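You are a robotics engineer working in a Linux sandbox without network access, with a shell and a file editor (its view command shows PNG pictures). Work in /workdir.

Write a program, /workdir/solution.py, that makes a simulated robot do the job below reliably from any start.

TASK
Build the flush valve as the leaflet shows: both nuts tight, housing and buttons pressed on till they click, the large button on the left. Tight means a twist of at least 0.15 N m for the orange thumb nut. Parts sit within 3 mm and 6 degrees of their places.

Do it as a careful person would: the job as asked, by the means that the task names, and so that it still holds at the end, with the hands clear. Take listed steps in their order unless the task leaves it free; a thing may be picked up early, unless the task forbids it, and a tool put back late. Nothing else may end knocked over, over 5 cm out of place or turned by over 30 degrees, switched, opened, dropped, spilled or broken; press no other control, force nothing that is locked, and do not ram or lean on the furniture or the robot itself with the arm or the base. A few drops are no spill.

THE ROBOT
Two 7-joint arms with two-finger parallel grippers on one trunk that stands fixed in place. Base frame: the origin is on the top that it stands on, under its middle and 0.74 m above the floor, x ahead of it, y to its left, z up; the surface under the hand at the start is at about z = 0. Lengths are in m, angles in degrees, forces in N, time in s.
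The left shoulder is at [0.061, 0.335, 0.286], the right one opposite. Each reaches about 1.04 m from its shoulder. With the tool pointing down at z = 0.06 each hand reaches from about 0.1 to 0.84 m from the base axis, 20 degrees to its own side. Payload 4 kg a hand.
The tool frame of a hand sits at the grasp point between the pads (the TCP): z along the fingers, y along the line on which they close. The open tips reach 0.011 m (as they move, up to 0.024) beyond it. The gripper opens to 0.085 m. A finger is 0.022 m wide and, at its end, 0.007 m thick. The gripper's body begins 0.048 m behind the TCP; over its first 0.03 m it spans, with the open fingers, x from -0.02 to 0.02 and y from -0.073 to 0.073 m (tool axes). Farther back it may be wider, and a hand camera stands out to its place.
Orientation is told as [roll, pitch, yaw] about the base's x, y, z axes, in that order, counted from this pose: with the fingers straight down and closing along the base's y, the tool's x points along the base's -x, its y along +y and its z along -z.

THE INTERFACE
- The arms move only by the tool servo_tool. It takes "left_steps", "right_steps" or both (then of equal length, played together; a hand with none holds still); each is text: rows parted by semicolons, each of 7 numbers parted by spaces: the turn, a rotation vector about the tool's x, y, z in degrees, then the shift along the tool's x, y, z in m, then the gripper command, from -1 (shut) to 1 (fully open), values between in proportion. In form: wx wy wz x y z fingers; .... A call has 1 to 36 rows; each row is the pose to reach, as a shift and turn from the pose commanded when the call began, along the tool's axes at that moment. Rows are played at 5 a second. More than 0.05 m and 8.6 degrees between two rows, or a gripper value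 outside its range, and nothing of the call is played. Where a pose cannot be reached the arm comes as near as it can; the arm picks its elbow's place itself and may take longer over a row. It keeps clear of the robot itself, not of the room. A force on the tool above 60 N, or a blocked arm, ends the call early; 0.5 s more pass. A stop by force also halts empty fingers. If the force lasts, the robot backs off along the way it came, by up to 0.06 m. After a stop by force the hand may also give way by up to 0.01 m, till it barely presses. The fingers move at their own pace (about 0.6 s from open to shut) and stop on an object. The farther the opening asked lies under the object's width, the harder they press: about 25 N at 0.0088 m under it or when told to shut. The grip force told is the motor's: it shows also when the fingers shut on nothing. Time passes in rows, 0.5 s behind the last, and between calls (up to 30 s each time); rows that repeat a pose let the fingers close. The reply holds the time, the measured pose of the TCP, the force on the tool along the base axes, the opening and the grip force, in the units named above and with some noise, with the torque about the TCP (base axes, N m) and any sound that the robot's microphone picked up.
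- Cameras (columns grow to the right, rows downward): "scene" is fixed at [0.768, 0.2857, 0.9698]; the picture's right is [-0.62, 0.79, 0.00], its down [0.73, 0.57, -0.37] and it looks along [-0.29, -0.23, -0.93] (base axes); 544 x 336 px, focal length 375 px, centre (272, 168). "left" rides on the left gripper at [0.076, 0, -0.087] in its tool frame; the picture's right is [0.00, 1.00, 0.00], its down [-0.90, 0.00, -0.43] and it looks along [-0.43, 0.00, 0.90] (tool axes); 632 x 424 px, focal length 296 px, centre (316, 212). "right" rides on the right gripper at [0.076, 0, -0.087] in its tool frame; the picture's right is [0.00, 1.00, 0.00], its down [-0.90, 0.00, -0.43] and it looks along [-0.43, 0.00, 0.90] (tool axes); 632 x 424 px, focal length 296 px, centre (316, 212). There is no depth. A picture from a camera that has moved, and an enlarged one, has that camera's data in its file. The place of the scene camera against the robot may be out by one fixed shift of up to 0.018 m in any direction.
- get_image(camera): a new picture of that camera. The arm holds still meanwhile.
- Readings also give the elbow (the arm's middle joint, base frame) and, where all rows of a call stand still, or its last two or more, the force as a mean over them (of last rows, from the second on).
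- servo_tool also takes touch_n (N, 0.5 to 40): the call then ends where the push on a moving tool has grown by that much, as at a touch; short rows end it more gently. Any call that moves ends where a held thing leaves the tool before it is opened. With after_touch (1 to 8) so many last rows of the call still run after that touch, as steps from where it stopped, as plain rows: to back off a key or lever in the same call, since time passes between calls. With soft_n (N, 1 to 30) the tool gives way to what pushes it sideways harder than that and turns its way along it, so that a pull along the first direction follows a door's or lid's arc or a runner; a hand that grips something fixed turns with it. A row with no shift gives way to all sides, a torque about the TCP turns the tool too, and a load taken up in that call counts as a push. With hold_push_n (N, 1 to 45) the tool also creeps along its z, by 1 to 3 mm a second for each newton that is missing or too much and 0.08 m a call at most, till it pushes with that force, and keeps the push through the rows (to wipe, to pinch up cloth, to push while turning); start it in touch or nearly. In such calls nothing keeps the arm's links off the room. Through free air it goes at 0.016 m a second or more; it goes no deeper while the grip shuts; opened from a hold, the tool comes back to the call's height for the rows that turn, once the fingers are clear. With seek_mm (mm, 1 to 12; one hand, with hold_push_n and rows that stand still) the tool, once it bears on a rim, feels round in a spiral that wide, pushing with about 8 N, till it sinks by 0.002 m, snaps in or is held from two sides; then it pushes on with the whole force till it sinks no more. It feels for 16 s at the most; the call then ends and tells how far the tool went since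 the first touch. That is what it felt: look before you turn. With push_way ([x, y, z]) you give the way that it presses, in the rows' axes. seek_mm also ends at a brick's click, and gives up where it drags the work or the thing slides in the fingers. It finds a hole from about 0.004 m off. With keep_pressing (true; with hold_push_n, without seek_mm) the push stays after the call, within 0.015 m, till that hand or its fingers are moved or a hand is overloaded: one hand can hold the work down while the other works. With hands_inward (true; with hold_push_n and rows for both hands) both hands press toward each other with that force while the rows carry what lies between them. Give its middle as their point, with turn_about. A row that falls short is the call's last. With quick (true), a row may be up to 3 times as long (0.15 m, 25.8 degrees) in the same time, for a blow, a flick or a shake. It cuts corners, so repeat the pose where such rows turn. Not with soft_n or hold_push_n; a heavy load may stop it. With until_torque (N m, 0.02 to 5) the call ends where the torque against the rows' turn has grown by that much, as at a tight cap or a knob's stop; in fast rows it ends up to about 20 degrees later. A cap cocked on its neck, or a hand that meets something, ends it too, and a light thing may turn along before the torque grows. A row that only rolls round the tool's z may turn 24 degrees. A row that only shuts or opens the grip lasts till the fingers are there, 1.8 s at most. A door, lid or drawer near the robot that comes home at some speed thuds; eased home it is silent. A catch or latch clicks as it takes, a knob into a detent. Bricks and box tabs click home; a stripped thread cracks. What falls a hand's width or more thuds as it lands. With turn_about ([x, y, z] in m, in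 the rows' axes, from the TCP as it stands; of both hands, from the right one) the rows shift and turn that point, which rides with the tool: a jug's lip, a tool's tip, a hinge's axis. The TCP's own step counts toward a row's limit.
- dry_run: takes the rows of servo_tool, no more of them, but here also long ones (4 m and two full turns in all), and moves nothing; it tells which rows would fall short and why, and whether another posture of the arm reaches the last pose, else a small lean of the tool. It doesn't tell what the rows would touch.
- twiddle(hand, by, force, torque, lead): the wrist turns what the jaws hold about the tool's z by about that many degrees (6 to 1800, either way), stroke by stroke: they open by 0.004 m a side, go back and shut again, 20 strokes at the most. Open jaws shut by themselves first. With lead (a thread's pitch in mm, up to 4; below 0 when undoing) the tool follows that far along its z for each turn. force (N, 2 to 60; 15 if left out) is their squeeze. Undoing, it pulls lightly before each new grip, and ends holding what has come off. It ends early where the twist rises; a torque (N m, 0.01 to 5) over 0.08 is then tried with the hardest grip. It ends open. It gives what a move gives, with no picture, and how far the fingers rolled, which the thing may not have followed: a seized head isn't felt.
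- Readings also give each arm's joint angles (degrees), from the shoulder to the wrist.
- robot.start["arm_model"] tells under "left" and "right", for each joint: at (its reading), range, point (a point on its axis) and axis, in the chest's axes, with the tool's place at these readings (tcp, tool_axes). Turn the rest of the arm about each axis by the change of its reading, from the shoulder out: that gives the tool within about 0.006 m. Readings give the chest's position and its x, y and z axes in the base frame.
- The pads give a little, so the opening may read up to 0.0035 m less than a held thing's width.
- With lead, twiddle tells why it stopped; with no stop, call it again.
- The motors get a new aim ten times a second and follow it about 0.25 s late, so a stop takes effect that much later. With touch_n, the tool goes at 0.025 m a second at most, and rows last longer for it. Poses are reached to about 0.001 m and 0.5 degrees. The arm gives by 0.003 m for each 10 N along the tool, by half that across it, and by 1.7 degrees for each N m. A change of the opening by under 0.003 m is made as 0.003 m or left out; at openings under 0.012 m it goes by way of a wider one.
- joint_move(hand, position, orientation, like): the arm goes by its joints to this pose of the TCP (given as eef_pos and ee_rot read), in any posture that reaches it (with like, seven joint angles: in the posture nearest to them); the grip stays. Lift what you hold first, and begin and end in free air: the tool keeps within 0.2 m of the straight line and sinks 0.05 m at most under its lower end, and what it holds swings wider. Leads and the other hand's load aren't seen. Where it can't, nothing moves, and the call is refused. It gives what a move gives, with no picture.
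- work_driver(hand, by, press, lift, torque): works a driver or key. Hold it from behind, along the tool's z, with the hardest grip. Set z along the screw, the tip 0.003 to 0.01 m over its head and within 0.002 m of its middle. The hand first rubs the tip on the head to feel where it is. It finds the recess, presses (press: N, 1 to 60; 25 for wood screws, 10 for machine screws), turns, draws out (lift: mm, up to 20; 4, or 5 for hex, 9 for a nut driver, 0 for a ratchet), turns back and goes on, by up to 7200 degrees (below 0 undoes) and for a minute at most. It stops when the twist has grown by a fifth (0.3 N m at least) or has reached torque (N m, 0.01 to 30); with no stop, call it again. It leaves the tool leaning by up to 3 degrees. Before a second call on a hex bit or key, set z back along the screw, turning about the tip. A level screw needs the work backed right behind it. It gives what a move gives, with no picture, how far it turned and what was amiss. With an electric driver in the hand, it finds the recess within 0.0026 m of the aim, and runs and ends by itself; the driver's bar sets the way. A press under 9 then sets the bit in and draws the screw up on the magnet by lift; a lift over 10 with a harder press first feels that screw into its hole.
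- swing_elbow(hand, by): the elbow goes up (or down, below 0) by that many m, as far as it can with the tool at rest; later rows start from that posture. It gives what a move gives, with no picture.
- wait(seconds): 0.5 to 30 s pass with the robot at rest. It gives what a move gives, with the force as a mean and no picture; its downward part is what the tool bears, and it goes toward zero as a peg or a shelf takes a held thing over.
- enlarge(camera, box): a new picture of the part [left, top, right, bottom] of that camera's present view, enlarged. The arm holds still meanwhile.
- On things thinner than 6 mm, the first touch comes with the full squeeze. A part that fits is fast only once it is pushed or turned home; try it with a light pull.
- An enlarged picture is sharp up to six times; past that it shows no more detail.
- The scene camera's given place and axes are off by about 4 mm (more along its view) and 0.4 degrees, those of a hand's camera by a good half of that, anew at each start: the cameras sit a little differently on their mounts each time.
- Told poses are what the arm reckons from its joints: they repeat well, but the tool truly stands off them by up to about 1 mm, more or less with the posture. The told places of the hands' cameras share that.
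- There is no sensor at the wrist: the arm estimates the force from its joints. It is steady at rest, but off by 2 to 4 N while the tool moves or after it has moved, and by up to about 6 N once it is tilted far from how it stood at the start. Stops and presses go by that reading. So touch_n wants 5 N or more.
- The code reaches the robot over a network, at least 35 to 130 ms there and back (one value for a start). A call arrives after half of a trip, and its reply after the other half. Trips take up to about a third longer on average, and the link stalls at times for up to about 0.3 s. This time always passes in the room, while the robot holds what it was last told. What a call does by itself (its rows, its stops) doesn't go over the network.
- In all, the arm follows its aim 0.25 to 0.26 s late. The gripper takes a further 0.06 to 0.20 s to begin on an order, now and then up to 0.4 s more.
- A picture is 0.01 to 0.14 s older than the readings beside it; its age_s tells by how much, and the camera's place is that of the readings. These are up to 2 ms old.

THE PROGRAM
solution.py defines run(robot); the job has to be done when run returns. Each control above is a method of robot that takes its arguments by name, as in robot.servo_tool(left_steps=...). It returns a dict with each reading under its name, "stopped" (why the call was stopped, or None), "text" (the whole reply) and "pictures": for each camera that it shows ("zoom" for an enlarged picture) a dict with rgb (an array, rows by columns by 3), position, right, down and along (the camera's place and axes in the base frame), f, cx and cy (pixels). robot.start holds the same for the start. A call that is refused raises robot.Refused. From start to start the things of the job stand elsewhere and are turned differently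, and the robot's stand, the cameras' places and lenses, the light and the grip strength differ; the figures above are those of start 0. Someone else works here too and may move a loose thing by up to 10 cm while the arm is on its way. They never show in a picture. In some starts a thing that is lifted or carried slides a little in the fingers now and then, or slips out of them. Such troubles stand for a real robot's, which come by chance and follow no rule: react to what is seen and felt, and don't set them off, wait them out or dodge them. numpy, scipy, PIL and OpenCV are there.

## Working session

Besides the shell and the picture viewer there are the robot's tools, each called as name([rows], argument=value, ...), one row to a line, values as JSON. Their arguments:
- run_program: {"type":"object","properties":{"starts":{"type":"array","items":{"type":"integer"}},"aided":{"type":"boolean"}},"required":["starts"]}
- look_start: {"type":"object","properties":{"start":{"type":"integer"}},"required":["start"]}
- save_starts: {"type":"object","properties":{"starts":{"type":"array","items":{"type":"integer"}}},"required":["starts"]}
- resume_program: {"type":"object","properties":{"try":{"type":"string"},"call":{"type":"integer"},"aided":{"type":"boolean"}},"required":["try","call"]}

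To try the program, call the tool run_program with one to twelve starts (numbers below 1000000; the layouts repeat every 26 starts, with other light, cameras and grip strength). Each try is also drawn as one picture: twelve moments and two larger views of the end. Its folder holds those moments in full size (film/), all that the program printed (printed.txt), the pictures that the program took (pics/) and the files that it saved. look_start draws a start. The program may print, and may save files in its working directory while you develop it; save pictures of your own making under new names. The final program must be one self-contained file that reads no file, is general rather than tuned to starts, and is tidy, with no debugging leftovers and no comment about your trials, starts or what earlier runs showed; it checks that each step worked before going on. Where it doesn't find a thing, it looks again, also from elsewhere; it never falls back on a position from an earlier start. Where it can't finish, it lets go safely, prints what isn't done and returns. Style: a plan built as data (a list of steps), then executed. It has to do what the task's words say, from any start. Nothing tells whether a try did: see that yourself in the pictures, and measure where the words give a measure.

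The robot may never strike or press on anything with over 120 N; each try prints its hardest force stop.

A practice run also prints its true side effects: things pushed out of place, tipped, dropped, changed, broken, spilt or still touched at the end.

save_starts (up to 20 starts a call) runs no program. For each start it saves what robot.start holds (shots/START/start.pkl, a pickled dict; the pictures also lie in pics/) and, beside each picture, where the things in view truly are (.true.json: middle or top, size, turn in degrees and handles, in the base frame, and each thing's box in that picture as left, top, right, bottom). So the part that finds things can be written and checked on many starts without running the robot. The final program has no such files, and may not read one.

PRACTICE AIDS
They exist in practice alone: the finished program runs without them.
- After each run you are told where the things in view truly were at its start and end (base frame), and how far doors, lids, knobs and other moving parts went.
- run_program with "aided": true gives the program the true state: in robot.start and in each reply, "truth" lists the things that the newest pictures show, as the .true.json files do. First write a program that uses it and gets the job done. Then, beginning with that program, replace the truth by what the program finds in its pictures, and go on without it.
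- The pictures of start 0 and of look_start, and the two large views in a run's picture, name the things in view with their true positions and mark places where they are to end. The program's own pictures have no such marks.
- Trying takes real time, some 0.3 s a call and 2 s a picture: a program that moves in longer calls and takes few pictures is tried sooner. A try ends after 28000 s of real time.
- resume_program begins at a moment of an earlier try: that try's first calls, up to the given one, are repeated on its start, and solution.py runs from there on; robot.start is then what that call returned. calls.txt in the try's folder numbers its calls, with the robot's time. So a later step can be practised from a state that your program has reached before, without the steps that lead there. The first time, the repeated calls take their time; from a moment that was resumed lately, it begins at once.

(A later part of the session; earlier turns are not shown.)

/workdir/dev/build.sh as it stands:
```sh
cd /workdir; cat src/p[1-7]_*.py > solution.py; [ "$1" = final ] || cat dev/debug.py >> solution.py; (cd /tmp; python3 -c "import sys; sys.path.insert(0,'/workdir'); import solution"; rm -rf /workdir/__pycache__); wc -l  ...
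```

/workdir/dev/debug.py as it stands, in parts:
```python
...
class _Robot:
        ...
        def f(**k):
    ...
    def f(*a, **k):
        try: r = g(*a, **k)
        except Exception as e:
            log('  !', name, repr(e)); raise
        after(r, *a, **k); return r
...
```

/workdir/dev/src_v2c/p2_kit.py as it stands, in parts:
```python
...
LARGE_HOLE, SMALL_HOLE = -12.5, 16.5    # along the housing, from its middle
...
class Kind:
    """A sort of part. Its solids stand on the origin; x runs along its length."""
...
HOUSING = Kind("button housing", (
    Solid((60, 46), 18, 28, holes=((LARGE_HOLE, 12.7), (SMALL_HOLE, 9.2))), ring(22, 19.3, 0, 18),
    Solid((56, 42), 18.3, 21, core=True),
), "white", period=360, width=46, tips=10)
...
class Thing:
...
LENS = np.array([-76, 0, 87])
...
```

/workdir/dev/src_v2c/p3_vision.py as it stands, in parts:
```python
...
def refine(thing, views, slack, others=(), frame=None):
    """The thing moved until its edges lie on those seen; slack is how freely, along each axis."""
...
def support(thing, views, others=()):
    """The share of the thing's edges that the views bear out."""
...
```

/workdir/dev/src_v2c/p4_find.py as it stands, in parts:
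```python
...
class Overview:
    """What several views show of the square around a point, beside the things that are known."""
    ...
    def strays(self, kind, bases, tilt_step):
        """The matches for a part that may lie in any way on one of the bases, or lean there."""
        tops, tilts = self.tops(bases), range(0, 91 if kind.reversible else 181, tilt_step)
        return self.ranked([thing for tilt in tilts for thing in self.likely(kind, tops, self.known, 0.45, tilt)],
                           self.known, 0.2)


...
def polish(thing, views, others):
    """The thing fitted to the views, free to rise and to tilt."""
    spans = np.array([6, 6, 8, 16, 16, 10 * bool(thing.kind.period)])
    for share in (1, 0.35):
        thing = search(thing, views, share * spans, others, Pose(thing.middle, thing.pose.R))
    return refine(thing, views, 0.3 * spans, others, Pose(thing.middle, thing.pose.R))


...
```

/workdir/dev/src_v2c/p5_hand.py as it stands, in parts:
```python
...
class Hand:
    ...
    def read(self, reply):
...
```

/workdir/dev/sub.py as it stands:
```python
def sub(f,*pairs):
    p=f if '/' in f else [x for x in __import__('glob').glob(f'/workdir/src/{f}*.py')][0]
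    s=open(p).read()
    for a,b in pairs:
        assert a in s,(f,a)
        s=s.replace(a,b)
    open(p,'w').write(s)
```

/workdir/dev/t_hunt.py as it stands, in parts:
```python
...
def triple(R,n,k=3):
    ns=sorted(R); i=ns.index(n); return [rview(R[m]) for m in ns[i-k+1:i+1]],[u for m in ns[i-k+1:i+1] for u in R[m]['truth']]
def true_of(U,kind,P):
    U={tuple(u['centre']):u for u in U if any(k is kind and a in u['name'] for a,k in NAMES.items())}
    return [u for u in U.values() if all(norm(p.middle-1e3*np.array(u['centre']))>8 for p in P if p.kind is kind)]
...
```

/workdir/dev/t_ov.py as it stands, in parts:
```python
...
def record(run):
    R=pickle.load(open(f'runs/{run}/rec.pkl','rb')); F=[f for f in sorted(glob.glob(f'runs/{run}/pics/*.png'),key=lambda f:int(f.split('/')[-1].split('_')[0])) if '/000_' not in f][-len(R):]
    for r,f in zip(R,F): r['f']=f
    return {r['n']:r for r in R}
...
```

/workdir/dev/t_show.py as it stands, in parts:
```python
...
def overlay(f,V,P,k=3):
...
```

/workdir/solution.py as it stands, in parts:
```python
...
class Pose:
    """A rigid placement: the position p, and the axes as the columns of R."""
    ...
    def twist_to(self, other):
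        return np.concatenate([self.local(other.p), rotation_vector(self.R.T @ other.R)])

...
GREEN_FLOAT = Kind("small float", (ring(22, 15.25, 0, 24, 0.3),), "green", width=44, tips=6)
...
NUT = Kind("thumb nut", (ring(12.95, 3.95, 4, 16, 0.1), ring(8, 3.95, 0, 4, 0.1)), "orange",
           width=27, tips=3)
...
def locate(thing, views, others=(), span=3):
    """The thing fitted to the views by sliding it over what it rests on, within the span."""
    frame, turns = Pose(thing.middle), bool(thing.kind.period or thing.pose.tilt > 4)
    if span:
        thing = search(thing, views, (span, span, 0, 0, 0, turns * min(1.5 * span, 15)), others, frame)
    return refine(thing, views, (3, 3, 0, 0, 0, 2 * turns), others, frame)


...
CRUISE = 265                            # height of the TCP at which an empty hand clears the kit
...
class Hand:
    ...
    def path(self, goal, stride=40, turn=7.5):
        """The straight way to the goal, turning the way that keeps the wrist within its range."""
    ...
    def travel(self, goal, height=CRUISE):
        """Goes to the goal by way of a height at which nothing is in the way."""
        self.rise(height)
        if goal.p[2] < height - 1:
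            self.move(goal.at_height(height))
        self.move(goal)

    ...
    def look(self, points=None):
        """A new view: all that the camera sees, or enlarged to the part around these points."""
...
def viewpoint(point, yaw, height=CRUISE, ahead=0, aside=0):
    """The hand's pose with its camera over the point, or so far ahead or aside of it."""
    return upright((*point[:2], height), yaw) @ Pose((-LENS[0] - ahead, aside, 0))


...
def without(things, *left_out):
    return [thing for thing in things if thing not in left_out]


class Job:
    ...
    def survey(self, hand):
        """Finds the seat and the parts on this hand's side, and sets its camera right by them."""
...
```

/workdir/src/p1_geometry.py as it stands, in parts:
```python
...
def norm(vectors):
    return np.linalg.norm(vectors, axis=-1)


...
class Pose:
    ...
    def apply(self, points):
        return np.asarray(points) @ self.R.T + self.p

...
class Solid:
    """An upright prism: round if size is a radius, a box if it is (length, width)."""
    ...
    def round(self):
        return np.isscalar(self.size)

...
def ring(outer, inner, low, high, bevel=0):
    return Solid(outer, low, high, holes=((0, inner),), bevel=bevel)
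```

View /workdir/pics/m.png

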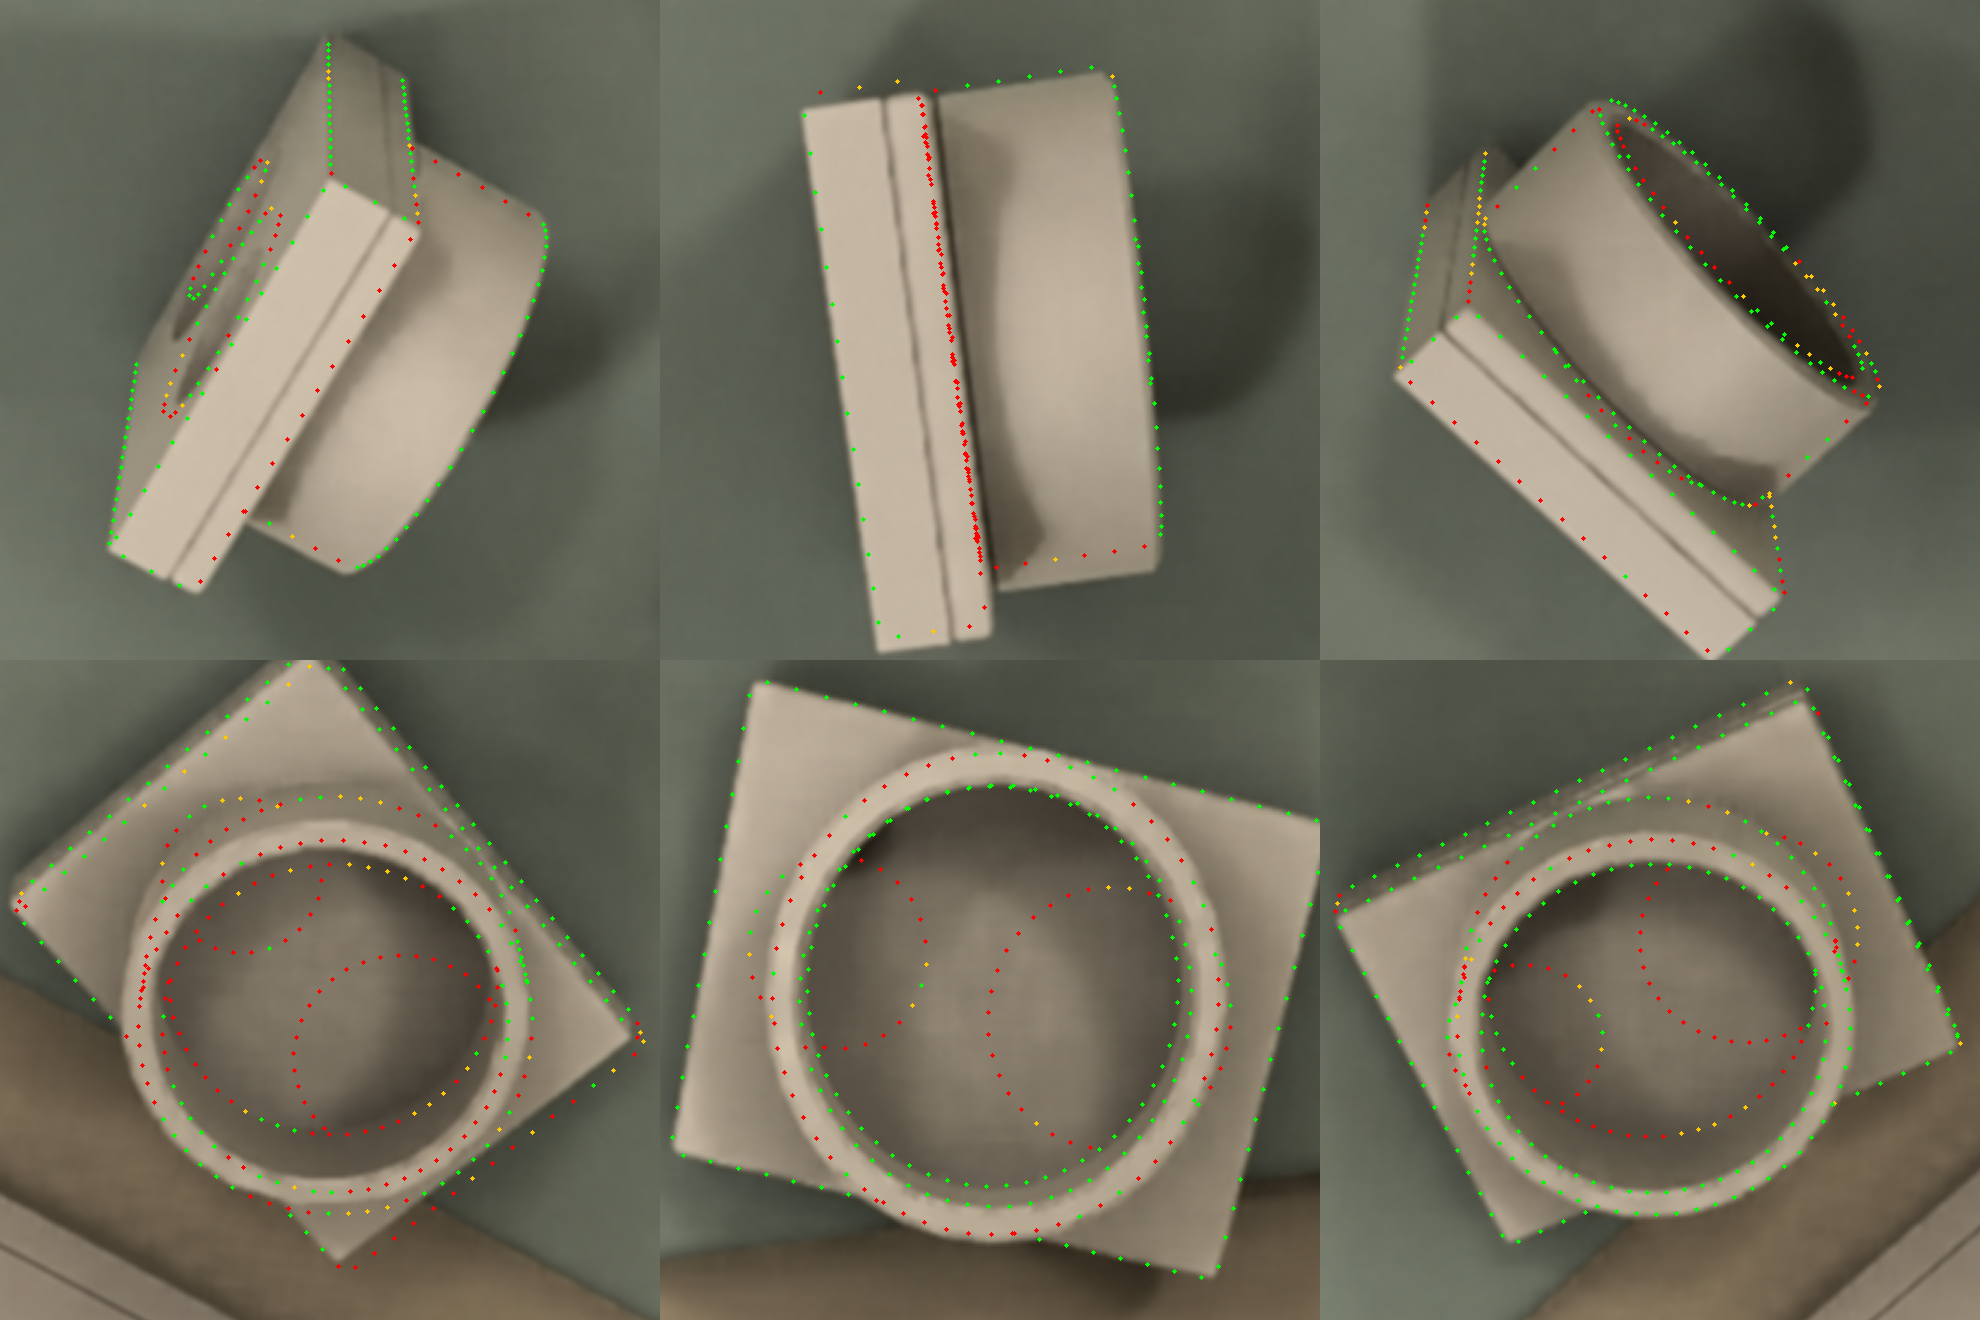

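```bash
cd /workdir && cat > dev/t_house.py <<'E'
exec(open('dev/t_show.py').read().rsplit("if __name__",1)[0])
C=[]
for r,n in (('030_start89',485),('030_start89',431),('030_start89',459),('030_start89',519),('030_start90',575),('030_start89',568)):
    R=record(r); V,U=triple(R,n); j=job(V); U=true_of(U,HOUSING,j.valve+j.loose)
    S=Overview(V,V[1].hand.pose.apply(LENS+(20,0,0)),j.things,120).strays(HOUSING,j.things,30)
    F=[polish(s,V,j.bodies) for s in S[:4] if min(norm(s.middle-1e3*np.array(u['centre'])) for u in U)<15]
    C.append((max(F,key=lambda f:support(f,V,j.bodies)),V,j.bodies))
print('old',[round(support(*c),2) for c in C])
def model(o,i,low,b,core):
    return Kind('h',(Solid((60,46),21,28,holes=((LARGE_HOLE,12.7),(SMALL_HOLE,9.2))),ring(o,i,0,low),Solid((60,46),low,21,bevel=b,core=core)),'white',period=360)
for p in ((23,19.5,18,.3,False),(23,19.5,17.5,.3,False),(23,19.5,17,.3,False),(22.5,19.5,18,.3,False),(23.3,19.5,18,.3,False),(23,19,18,.3,False),(23,20,18,.3,False),(23,19.5,18,0,False)):
    k=model(*p); F=[refine(refine(Thing(k,f.pose),V,(3,3,3,2,2,2),P),V,(3,3,3,2,2,2),P) for f,V,P in C]
    s=[support(f,V,P) for f,(_,V,P) in zip(F,C)]; print(p,np.round(s,2),np.mean(s).round(3),flush=True)
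    if p==(23,19.5,18,.3,False): cv2.imwrite('pics/m.png',np.vstack([overlay(f,V,P) for f,(_,V,P) in zip(F[:2],C)]))
E
OMP_NUM_THREADS=1 python3 dev/t_house.py
```

```text
old [np.float64(0.54), np.float64(0.59), np.float64(0.65), np.float64(0.69), np.float64(0.92), np.float64(0.77)]
(23, 19.5, 18, 0.3, False) [0.65 0.72 0.64 0.68 0.8  0.74] 0.706
(23, 19.5, 17.5, 0.3, False) [0.71 0.72 0.71 0.76 0.83 0.75] 0.747
(23, 19.5, 17, 0.3, False) [0.81 0.71 0.79 0.84 0.83 0.75] 0.788
(22.5, 19.5, 18, 0.3, False) [0.65 0.74 0.64 0.67 0.81 0.72] 0.704
(23.3, 19.5, 18, 0.3, False) [0.63 0.69 0.64 0.66 0.8  0.75] 0.696
(23, 19, 18, 0.3, False) [0.63 0.64 0.65 0.67 0.8  0.74] 0.688
(23, 20, 18, 0.3, False) [0.65 0.72 0.65 0.69 0.8  0.74] 0.708
(23, 19.5, 18, 0, False) [0.62 0.7  0.71 0.65 0.82 0.77] 0.712
```

View /workdir/pics/m.png

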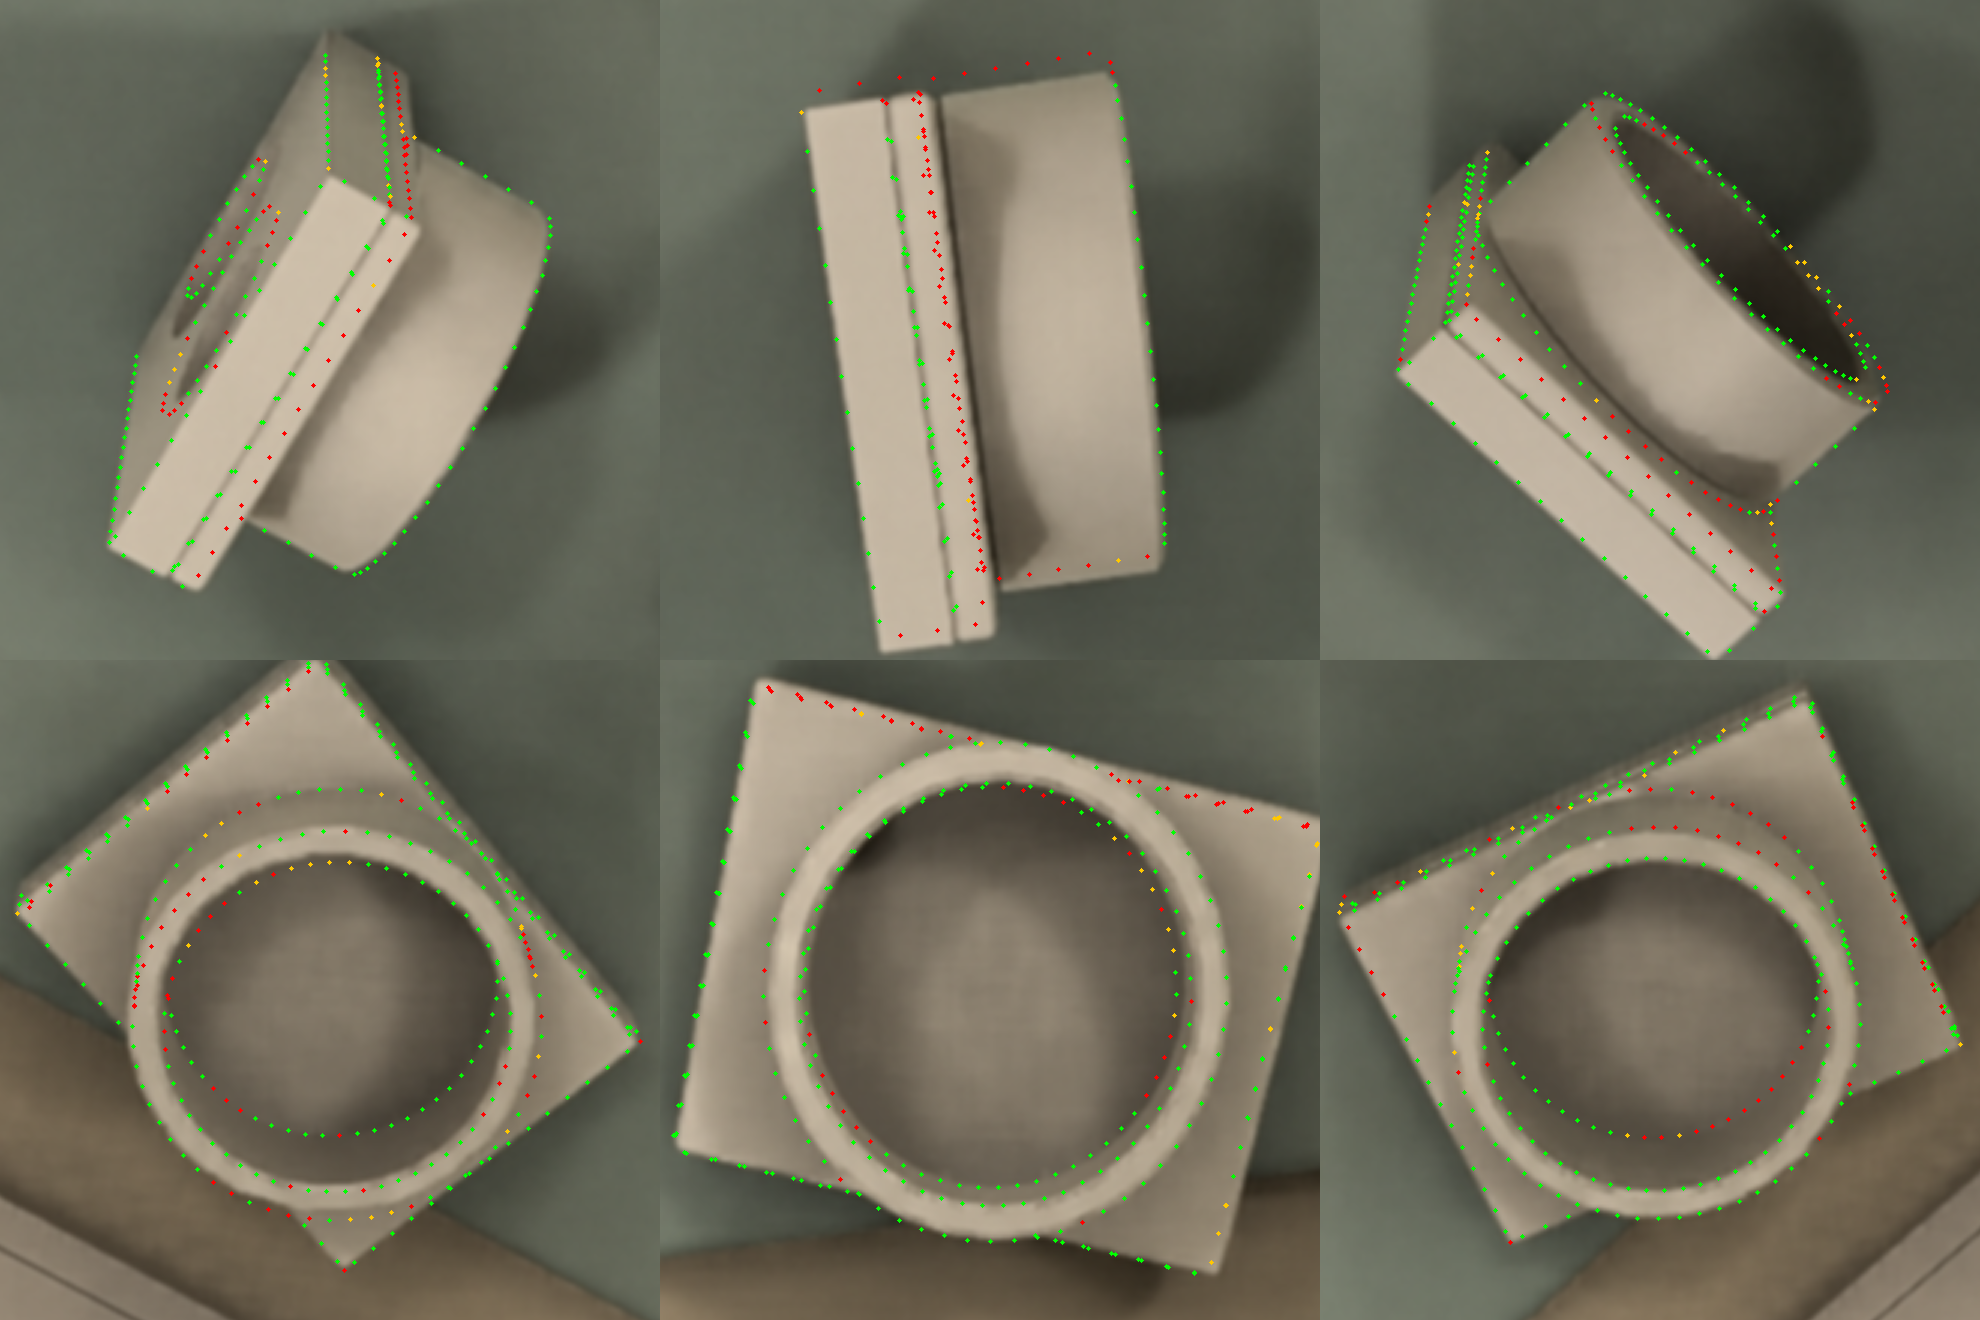

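```bash
cd /workdir && python3 - <<'E'
import sys; sys.path.insert(0,'dev')
from sub import sub
sub('p2',("""    Solid((60, 46), 18, 28, holes=((LARGE_HOLE, 12.7), (SMALL_HOLE, 9.2))), ring(22, 19.3, 0, 18),
    Solid((56, 42), 18.3, 21, core=True),""","""    Solid((60, 46), 21, 28, holes=((LARGE_HOLE, 12.7), (SMALL_HOLE, 9.2))), ring(22.8, 19.6, 0, 17),
    Solid((60, 46), 16.8, 21, bevel=0.2),"""))
E
cat > dev/x_settle.py <<'E'

def run(robot):
    job = Job(robot); h = job.left; job.survey(h); out = open('settle.txt', 'w')
    np.set_printoptions(precision=2, suppress=True, linewidth=200)
    for kind in (HOUSING, NUT, GREEN_FLOAT):
        part = next(t for t in job.loose if t.kind is kind)
        for yaw, ahead in ((142, 110), (180, 20), (217, 110), (180, 20), (100, 110), (260, 0)):
            h.travel(viewpoint(part.middle, yaw, CRUISE, ahead)); row = []
            for k in range(3):
                v = h.look(part.hull); f = locate(part, [v], without(job.things, part), 4)
                row += [(f.middle - part.middle)[:2], Pose(v.told.p, v.told.R)]
                robot.wait(seconds=0.5)
            print(kind.name, yaw, ahead, *row[::2], 'cam', row[1].twist_to(row[5]), file=out, flush=True)
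E
sh dev/build.sh final; cat dev/x_settle.py >> solution.py
```

```text
1410 solution.py
```

run_program(starts=[89,76], aided=true)

```text
start 89: the program ran to its end; ended at 157 s after 143 calls; force stops 0; side effects: none; picture: runs/031_start89/film.png
truly, at the start (base frame, m): red valve seal middle [0.545, -0.18, 0.022], turned 90.0 degrees; grey overflow tube middle [0.375, -0.18, 0.085], turned 90.0 degrees; large blue float middle [0.46, -0.18, 0.025], turned 90.0 degrees; small green float middle [0.55, 0.105, 0.022], turned 90.0 degrees; yellow guide bridge middle [0.505, -0.297, 0.022], turned 180.0 degrees; black top bridge middle [0.505, 0.24, 0.03], turned -180.0 degrees; white spacer sleeve middle [0.375, -0.26, 0.04], turned 90.0 degrees; white spacer sleeve middle [0.375, -0.325, 0.04], turned 90.0 degrees; orange thumb nut middle [0.475, 0.1, 0.018], turned 90.0 degrees; orange thumb nut middle [0.475, 0.162, 0.018], turned 90.0 degrees; white button housing middle [0.38, 0.115, 0.024], turned 90.0 degrees; large chrome button middle [0.375, 0.193, 0.021], turned 90.0 degrees; small chrome button middle [0.375, 0.251, 0.021], turned 90.0 degrees; valve seat middle [0.46, -0.035, 0.099], turned 90.0 degrees; flush valve kit board middle [0.46, -0.035, 0.012], turned 90.0 degrees; valve leaflet middle [0.196, -0.011, 0.133], turned 89.0 degrees
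truly, at the end (base frame, m): red valve seal middle [0.545, -0.18, 0.022], turned 90.0 degrees; grey overflow tube middle [0.375, -0.18, 0.085], turned 90.0 degrees; large blue float middle [0.46, -0.18, 0.025], turned 90.0 degrees; small green float middle [0.55, 0.105, 0.022], turned 90.0 degrees; yellow guide bridge middle [0.505, -0.297, 0.022], turned 180.0 degrees; black top bridge middle [0.505, 0.24, 0.03], turned -180.0 degrees; white spacer sleeve middle [0.375, -0.26, 0.04], turned 90.0 degrees; white spacer sleeve middle [0.375, -0.325, 0.04], turned 90.0 degrees; orange thumb nut middle [0.475, 0.1, 0.018], turned 90.0 degrees; orange thumb nut middle [0.475, 0.162, 0.018], turned 90.0 degrees; white button housing middle [0.38, 0.115, 0.024], turned 90.0 degrees; large chrome button middle [0.375, 0.193, 0.021], turned 90.0 degrees; small chrome button middle [0.375, 0.251, 0.021], turned 90.0 degrees; valve seat middle [0.46, -0.035, 0.099], turned 90.0 degrees; flush valve kit board middle [0.46, -0.035, 0.012], turned 90.0 degrees; teal work t-shirt middle [0.239, -0.494, 0.046], its own corners (two of the hem, then the upper outer ends) [[0.196, -0.592, 0.002], [0.215, -0.56, 0.001], [0.279, -0.59, 0.031], [0.264, -0.59, 0.004]], the middle of its top edge [0.261, -0.435, 0.079], 12% lying open

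start 76: the program ran to its end; ended at 162 s after 143 calls; force stops 0; side effects: none; picture: runs/031_start76/film.png
truly, at the start (base frame, m): red valve seal middle [0.545, -0.18, 0.022], turned 90.0 degrees; grey overflow tube middle [0.375, -0.18, 0.085], turned 90.0 degrees; large blue float middle [0.46, -0.18, 0.025], turned 90.0 degrees; small green float middle [0.55, 0.105, 0.022], turned 90.0 degrees; yellow guide bridge middle [0.505, -0.297, 0.022], turned 180.0 degrees; black top bridge middle [0.505, 0.24, 0.03], turned 180.0 degrees; white spacer sleeve middle [0.375, -0.26, 0.04], turned 90.0 degrees; white spacer sleeve middle [0.375, -0.325, 0.04], turned 90.0 degrees; orange thumb nut middle [0.475, 0.1, 0.018], turned 90.0 degrees; orange thumb nut middle [0.475, 0.162, 0.018], turned 90.0 degrees; white button housing middle [0.38, 0.115, 0.024], turned 90.0 degrees; large chrome button middle [0.375, 0.193, 0.021], turned 90.0 degrees; small chrome button middle [0.375, 0.251, 0.021], turned 90.0 degrees; valve seat middle [0.46, -0.035, 0.099], turned 90.0 degrees; flush valve kit board middle [0.46, -0.035, 0.012], turned 90.0 degrees; valve leaflet middle [0.191, -0.057, 0.133], turned 92.0 degrees
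truly, at the end (base frame, m): red valve seal middle [0.545, -0.18, 0.022], turned 90.0 degrees; grey overflow tube middle [0.375, -0.18, 0.085], turned 90.0 degrees; large blue float middle [0.46, -0.18, 0.025], turned 90.0 degrees; small green float middle [0.55, 0.105, 0.022], turned 90.0 degrees; yellow guide bridge middle [0.505, -0.297, 0.022], turned 180.0 degrees; black top bridge middle [0.505, 0.24, 0.03], turned 180.0 degrees; white spacer sleeve middle [0.375, -0.26, 0.04], turned 90.0 degrees; white spacer sleeve middle [0.375, -0.325, 0.04], turned 90.0 degrees; orange thumb nut middle [0.475, 0.1, 0.018], turned 90.0 degrees; orange thumb nut middle [0.475, 0.162, 0.018], turned 90.0 degrees; white button housing middle [0.38, 0.115, 0.024], turned 90.0 degrees; large chrome button middle [0.375, 0.193, 0.021], turned 90.0 degrees; small chrome button middle [0.375, 0.251, 0.021], turned 90.0 degrees; valve seat middle [0.46, -0.035, 0.099], turned 90.0 degrees; flush valve kit board middle [0.46, -0.035, 0.012], turned 90.0 degrees; teal work t-shirt middle [0.239, -0.494, 0.046], its own corners (two of the hem, then the upper outer ends) [[0.196, -0.592, 0.002], [0.214, -0.56, 0.001], [0.279, -0.59, 0.031], [0.264, -0.59, 0.004]], the middle of its top edge [0.261, -0.435, 0.079], 12% lying open
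```

```bash
cd /workdir && cat runs/031_start*/settle.txt
```

```text
button housing 142 110 [-0.2   0.06] [-0.18  0.05] [-0.2   0.05] cam [-0.08  0.06  0.03  0.01  0.01 -0.01]
button housing 180 20 [-0.62  0.66] [ 0.02 -0.17] [ 0.05 -0.16] cam [ 0.   -0.49  0.32  0.17 -0.04  0.21]
button housing 217 110 [-0.34 -0.07] [-0.39  0.13] [-0.38  0.15] cam [-0.08  0.44  0.1   0.03 -0.03  0.11]
button housing 180 20 [-0.15 -0.6 ] [-0.05 -0.24] [-0.05 -0.24] cam [-0.4  -0.34  0.72 -0.1   0.06 -0.11]
button housing 100 110 [ 0.27 -0.02] [ 0.23 -0.19] [ 0.23 -0.17] cam [-0.1   0.07 -0.19  0.05  0.02 -0.13]
button housing 260 0 [ 0.25 -0.02] [ 0.04 -0.24] [ 0.03 -0.23] cam [ 0.15 -0.25 -0.23 -0.01 -0.05  0.09]
thumb nut 142 110 [-0.17  0.  ] [-0.16 -0.04] [-0.18 -0.06] cam [-0.16  0.11  0.05  0.04  0.05 -0.11]
thumb nut 180 20 [-0.25 -0.46] [ 0.03 -0.11] [ 0.03 -0.09] cam [ 0.2  -0.4   0.14 -0.04 -0.07  0.07]
thumb nut 217 110 [-0.08  0.34] [-0.25  0.05] [-0.31 -0.1 ] cam [ 0.08  0.55  0.15  0.07 -0.04  0.15]
thumb nut 180 20 [-0.44 -0.25] [-0.   -0.31] [ 0.02 -0.3 ] cam [-0.5  -0.54 -0.26 -0.08  0.07 -0.14]
thumb nut 100 110 [0.19 0.21] [0.11 0.04] [ 0.12 -0.04] cam [-0.03  0.22 -0.01  0.    0.02 -0.13]
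thumb nut 260 0 [-0.12 -0.61] [-0.21 -0.32] [-0.21 -0.3 ] cam [-0.1  -0.07  0.19  0.01 -0.09  0.14]
small float 142 110 [0.07 0.25] [-0.03  0.11] [-0.07  0.11] cam [ 0.08 -0.01 -0.12  0.01  0.02 -0.05]
small float 180 20 [-0.08  0.23] [0.17 0.15] [0.1  0.19] cam [ 0.4  -0.3   0.41 -0.11 -0.13  0.11]
small float 217 110 [-0.81  0.3 ] [-0.25  0.09] [-0.18  0.14] cam [-0.26 -0.29 -0.14  0.01 -0.01  0.08]
small float 180 20 [-0.62  0.07] [-0.55  0.22] [-0.02  0.04] cam [-0.2  -0.31 -0.04 -0.05  0.03 -0.06]
small float 100 110 [ 0.43 -0.15] [0.14 0.15] [0.07 0.22] cam [-0.25  0.19  0.2   0.01  0.04 -0.12]
small float 260 0 [ 0.28 -0.14] [ 0.2  -0.08] [ 0.17 -0.13] cam [ 0.26 -0.22 -0.11 -0.02 -0.06  0.09]
button housing 142 110 [-0.43 -0.09] [-0.16  0.5 ] [-0.16  0.52] cam [-0.28 -0.03 -0.01 -0.03  0.09 -0.08]
button housing 180 20 [-0.05  0.3 ] [-0.12  0.32] [-0.11  0.29] cam [ 0.3  -0.22  0.   -0.1  -0.05  0.09]
button housing 217 110 [-0.69 -0.5 ] [-0.48 -0.24] [-0.46 -0.25] cam [-0.46  0.25  0.12  0.04  0.19 -0.35]
button housing 180 20 [-0.88  0.26] [0.07 0.37] [0.07 0.36] cam [ 0.4  -0.67 -0.21 -0.08 -0.12  0.34]
button housing 100 110 [0.6  0.32] [0.51 0.5 ] [0.5 0.5] cam [-0.36  0.22  0.33 -0.    0.04 -0.14]
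button housing 260 0 [-0.35 -0.93] [-0.07 -0.54] [-0.08 -0.53] cam [ 0.3  -0.05 -0.02 -0.   -0.06  0.14]
thumb nut 142 110 [0.18 0.02] [0.13 0.12] [0.06 0.14] cam [ 0.5   0.25 -0.55  0.05 -0.   -0.12]
thumb nut 180 20 [-0.22 -0.04] [ 0.11 -0.13] [ 0.08 -0.13] cam [ 0.2  -0.41 -0.08 -0.07 -0.07  0.09]
thumb nut 217 110 [ 0.1  -0.23] [-0.33 -0.37] [-0.34 -0.36] cam [-0.26  0.46 -0.55  0.1   0.01  0.17]
thumb nut 180 20 [-0.15  0.39] [ 0.06 -0.17] [ 0.08 -0.09] cam [-0.3  -0.71  0.33 -0.12  0.13 -0.16]
thumb nut 100 110 [ 0.94 -0.03] [0.78 0.13] [0.74 0.09] cam [ 0.18  0.12  0.06  0.01  0.07 -0.13]
thumb nut 260 0 [-0.24 -0.66] [-0.19 -0.61] [-0.19 -0.6 ] cam [ 0.28 -0.09 -0.15 -0.02 -0.08  0.11]
small float 142 110 [-0.19 -0.17] [-0.19 -0.2 ] [-0.2  -0.15] cam [-0.16  0.24 -0.22  0.05  0.02 -0.14]
small float 180 20 [-0.89  0.27] [-0.79  0.06] [-0.92  0.03] cam [ 0.8  -0.48  0.32 -0.12 -0.12  0.12]
small float 217 110 [-0.75 -0.17] [-1.02 -0.41] [-1.08 -0.4 ] cam [-0.3   0.62 -0.37  0.09  0.    0.19]
small float 180 20 [-0.96  0.36] [-0.86  0.39] [-0.84  0.39] cam [ 0.1  -0.05 -0.13  0.04 -0.04  0.04]
small float 100 110 [-0.2  -0.37] [ 0.44 -0.27] [ 0.45 -0.29] cam [-0.16  0.18 -0.91 -0.01 -0.02  0.02]
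small float 260 0 [-0.71 -1.24] [-0.64 -1.18] [-0.65 -1.23] cam [ 0.35  0.05  0.47 -0.02 -0.09  0.12]
```

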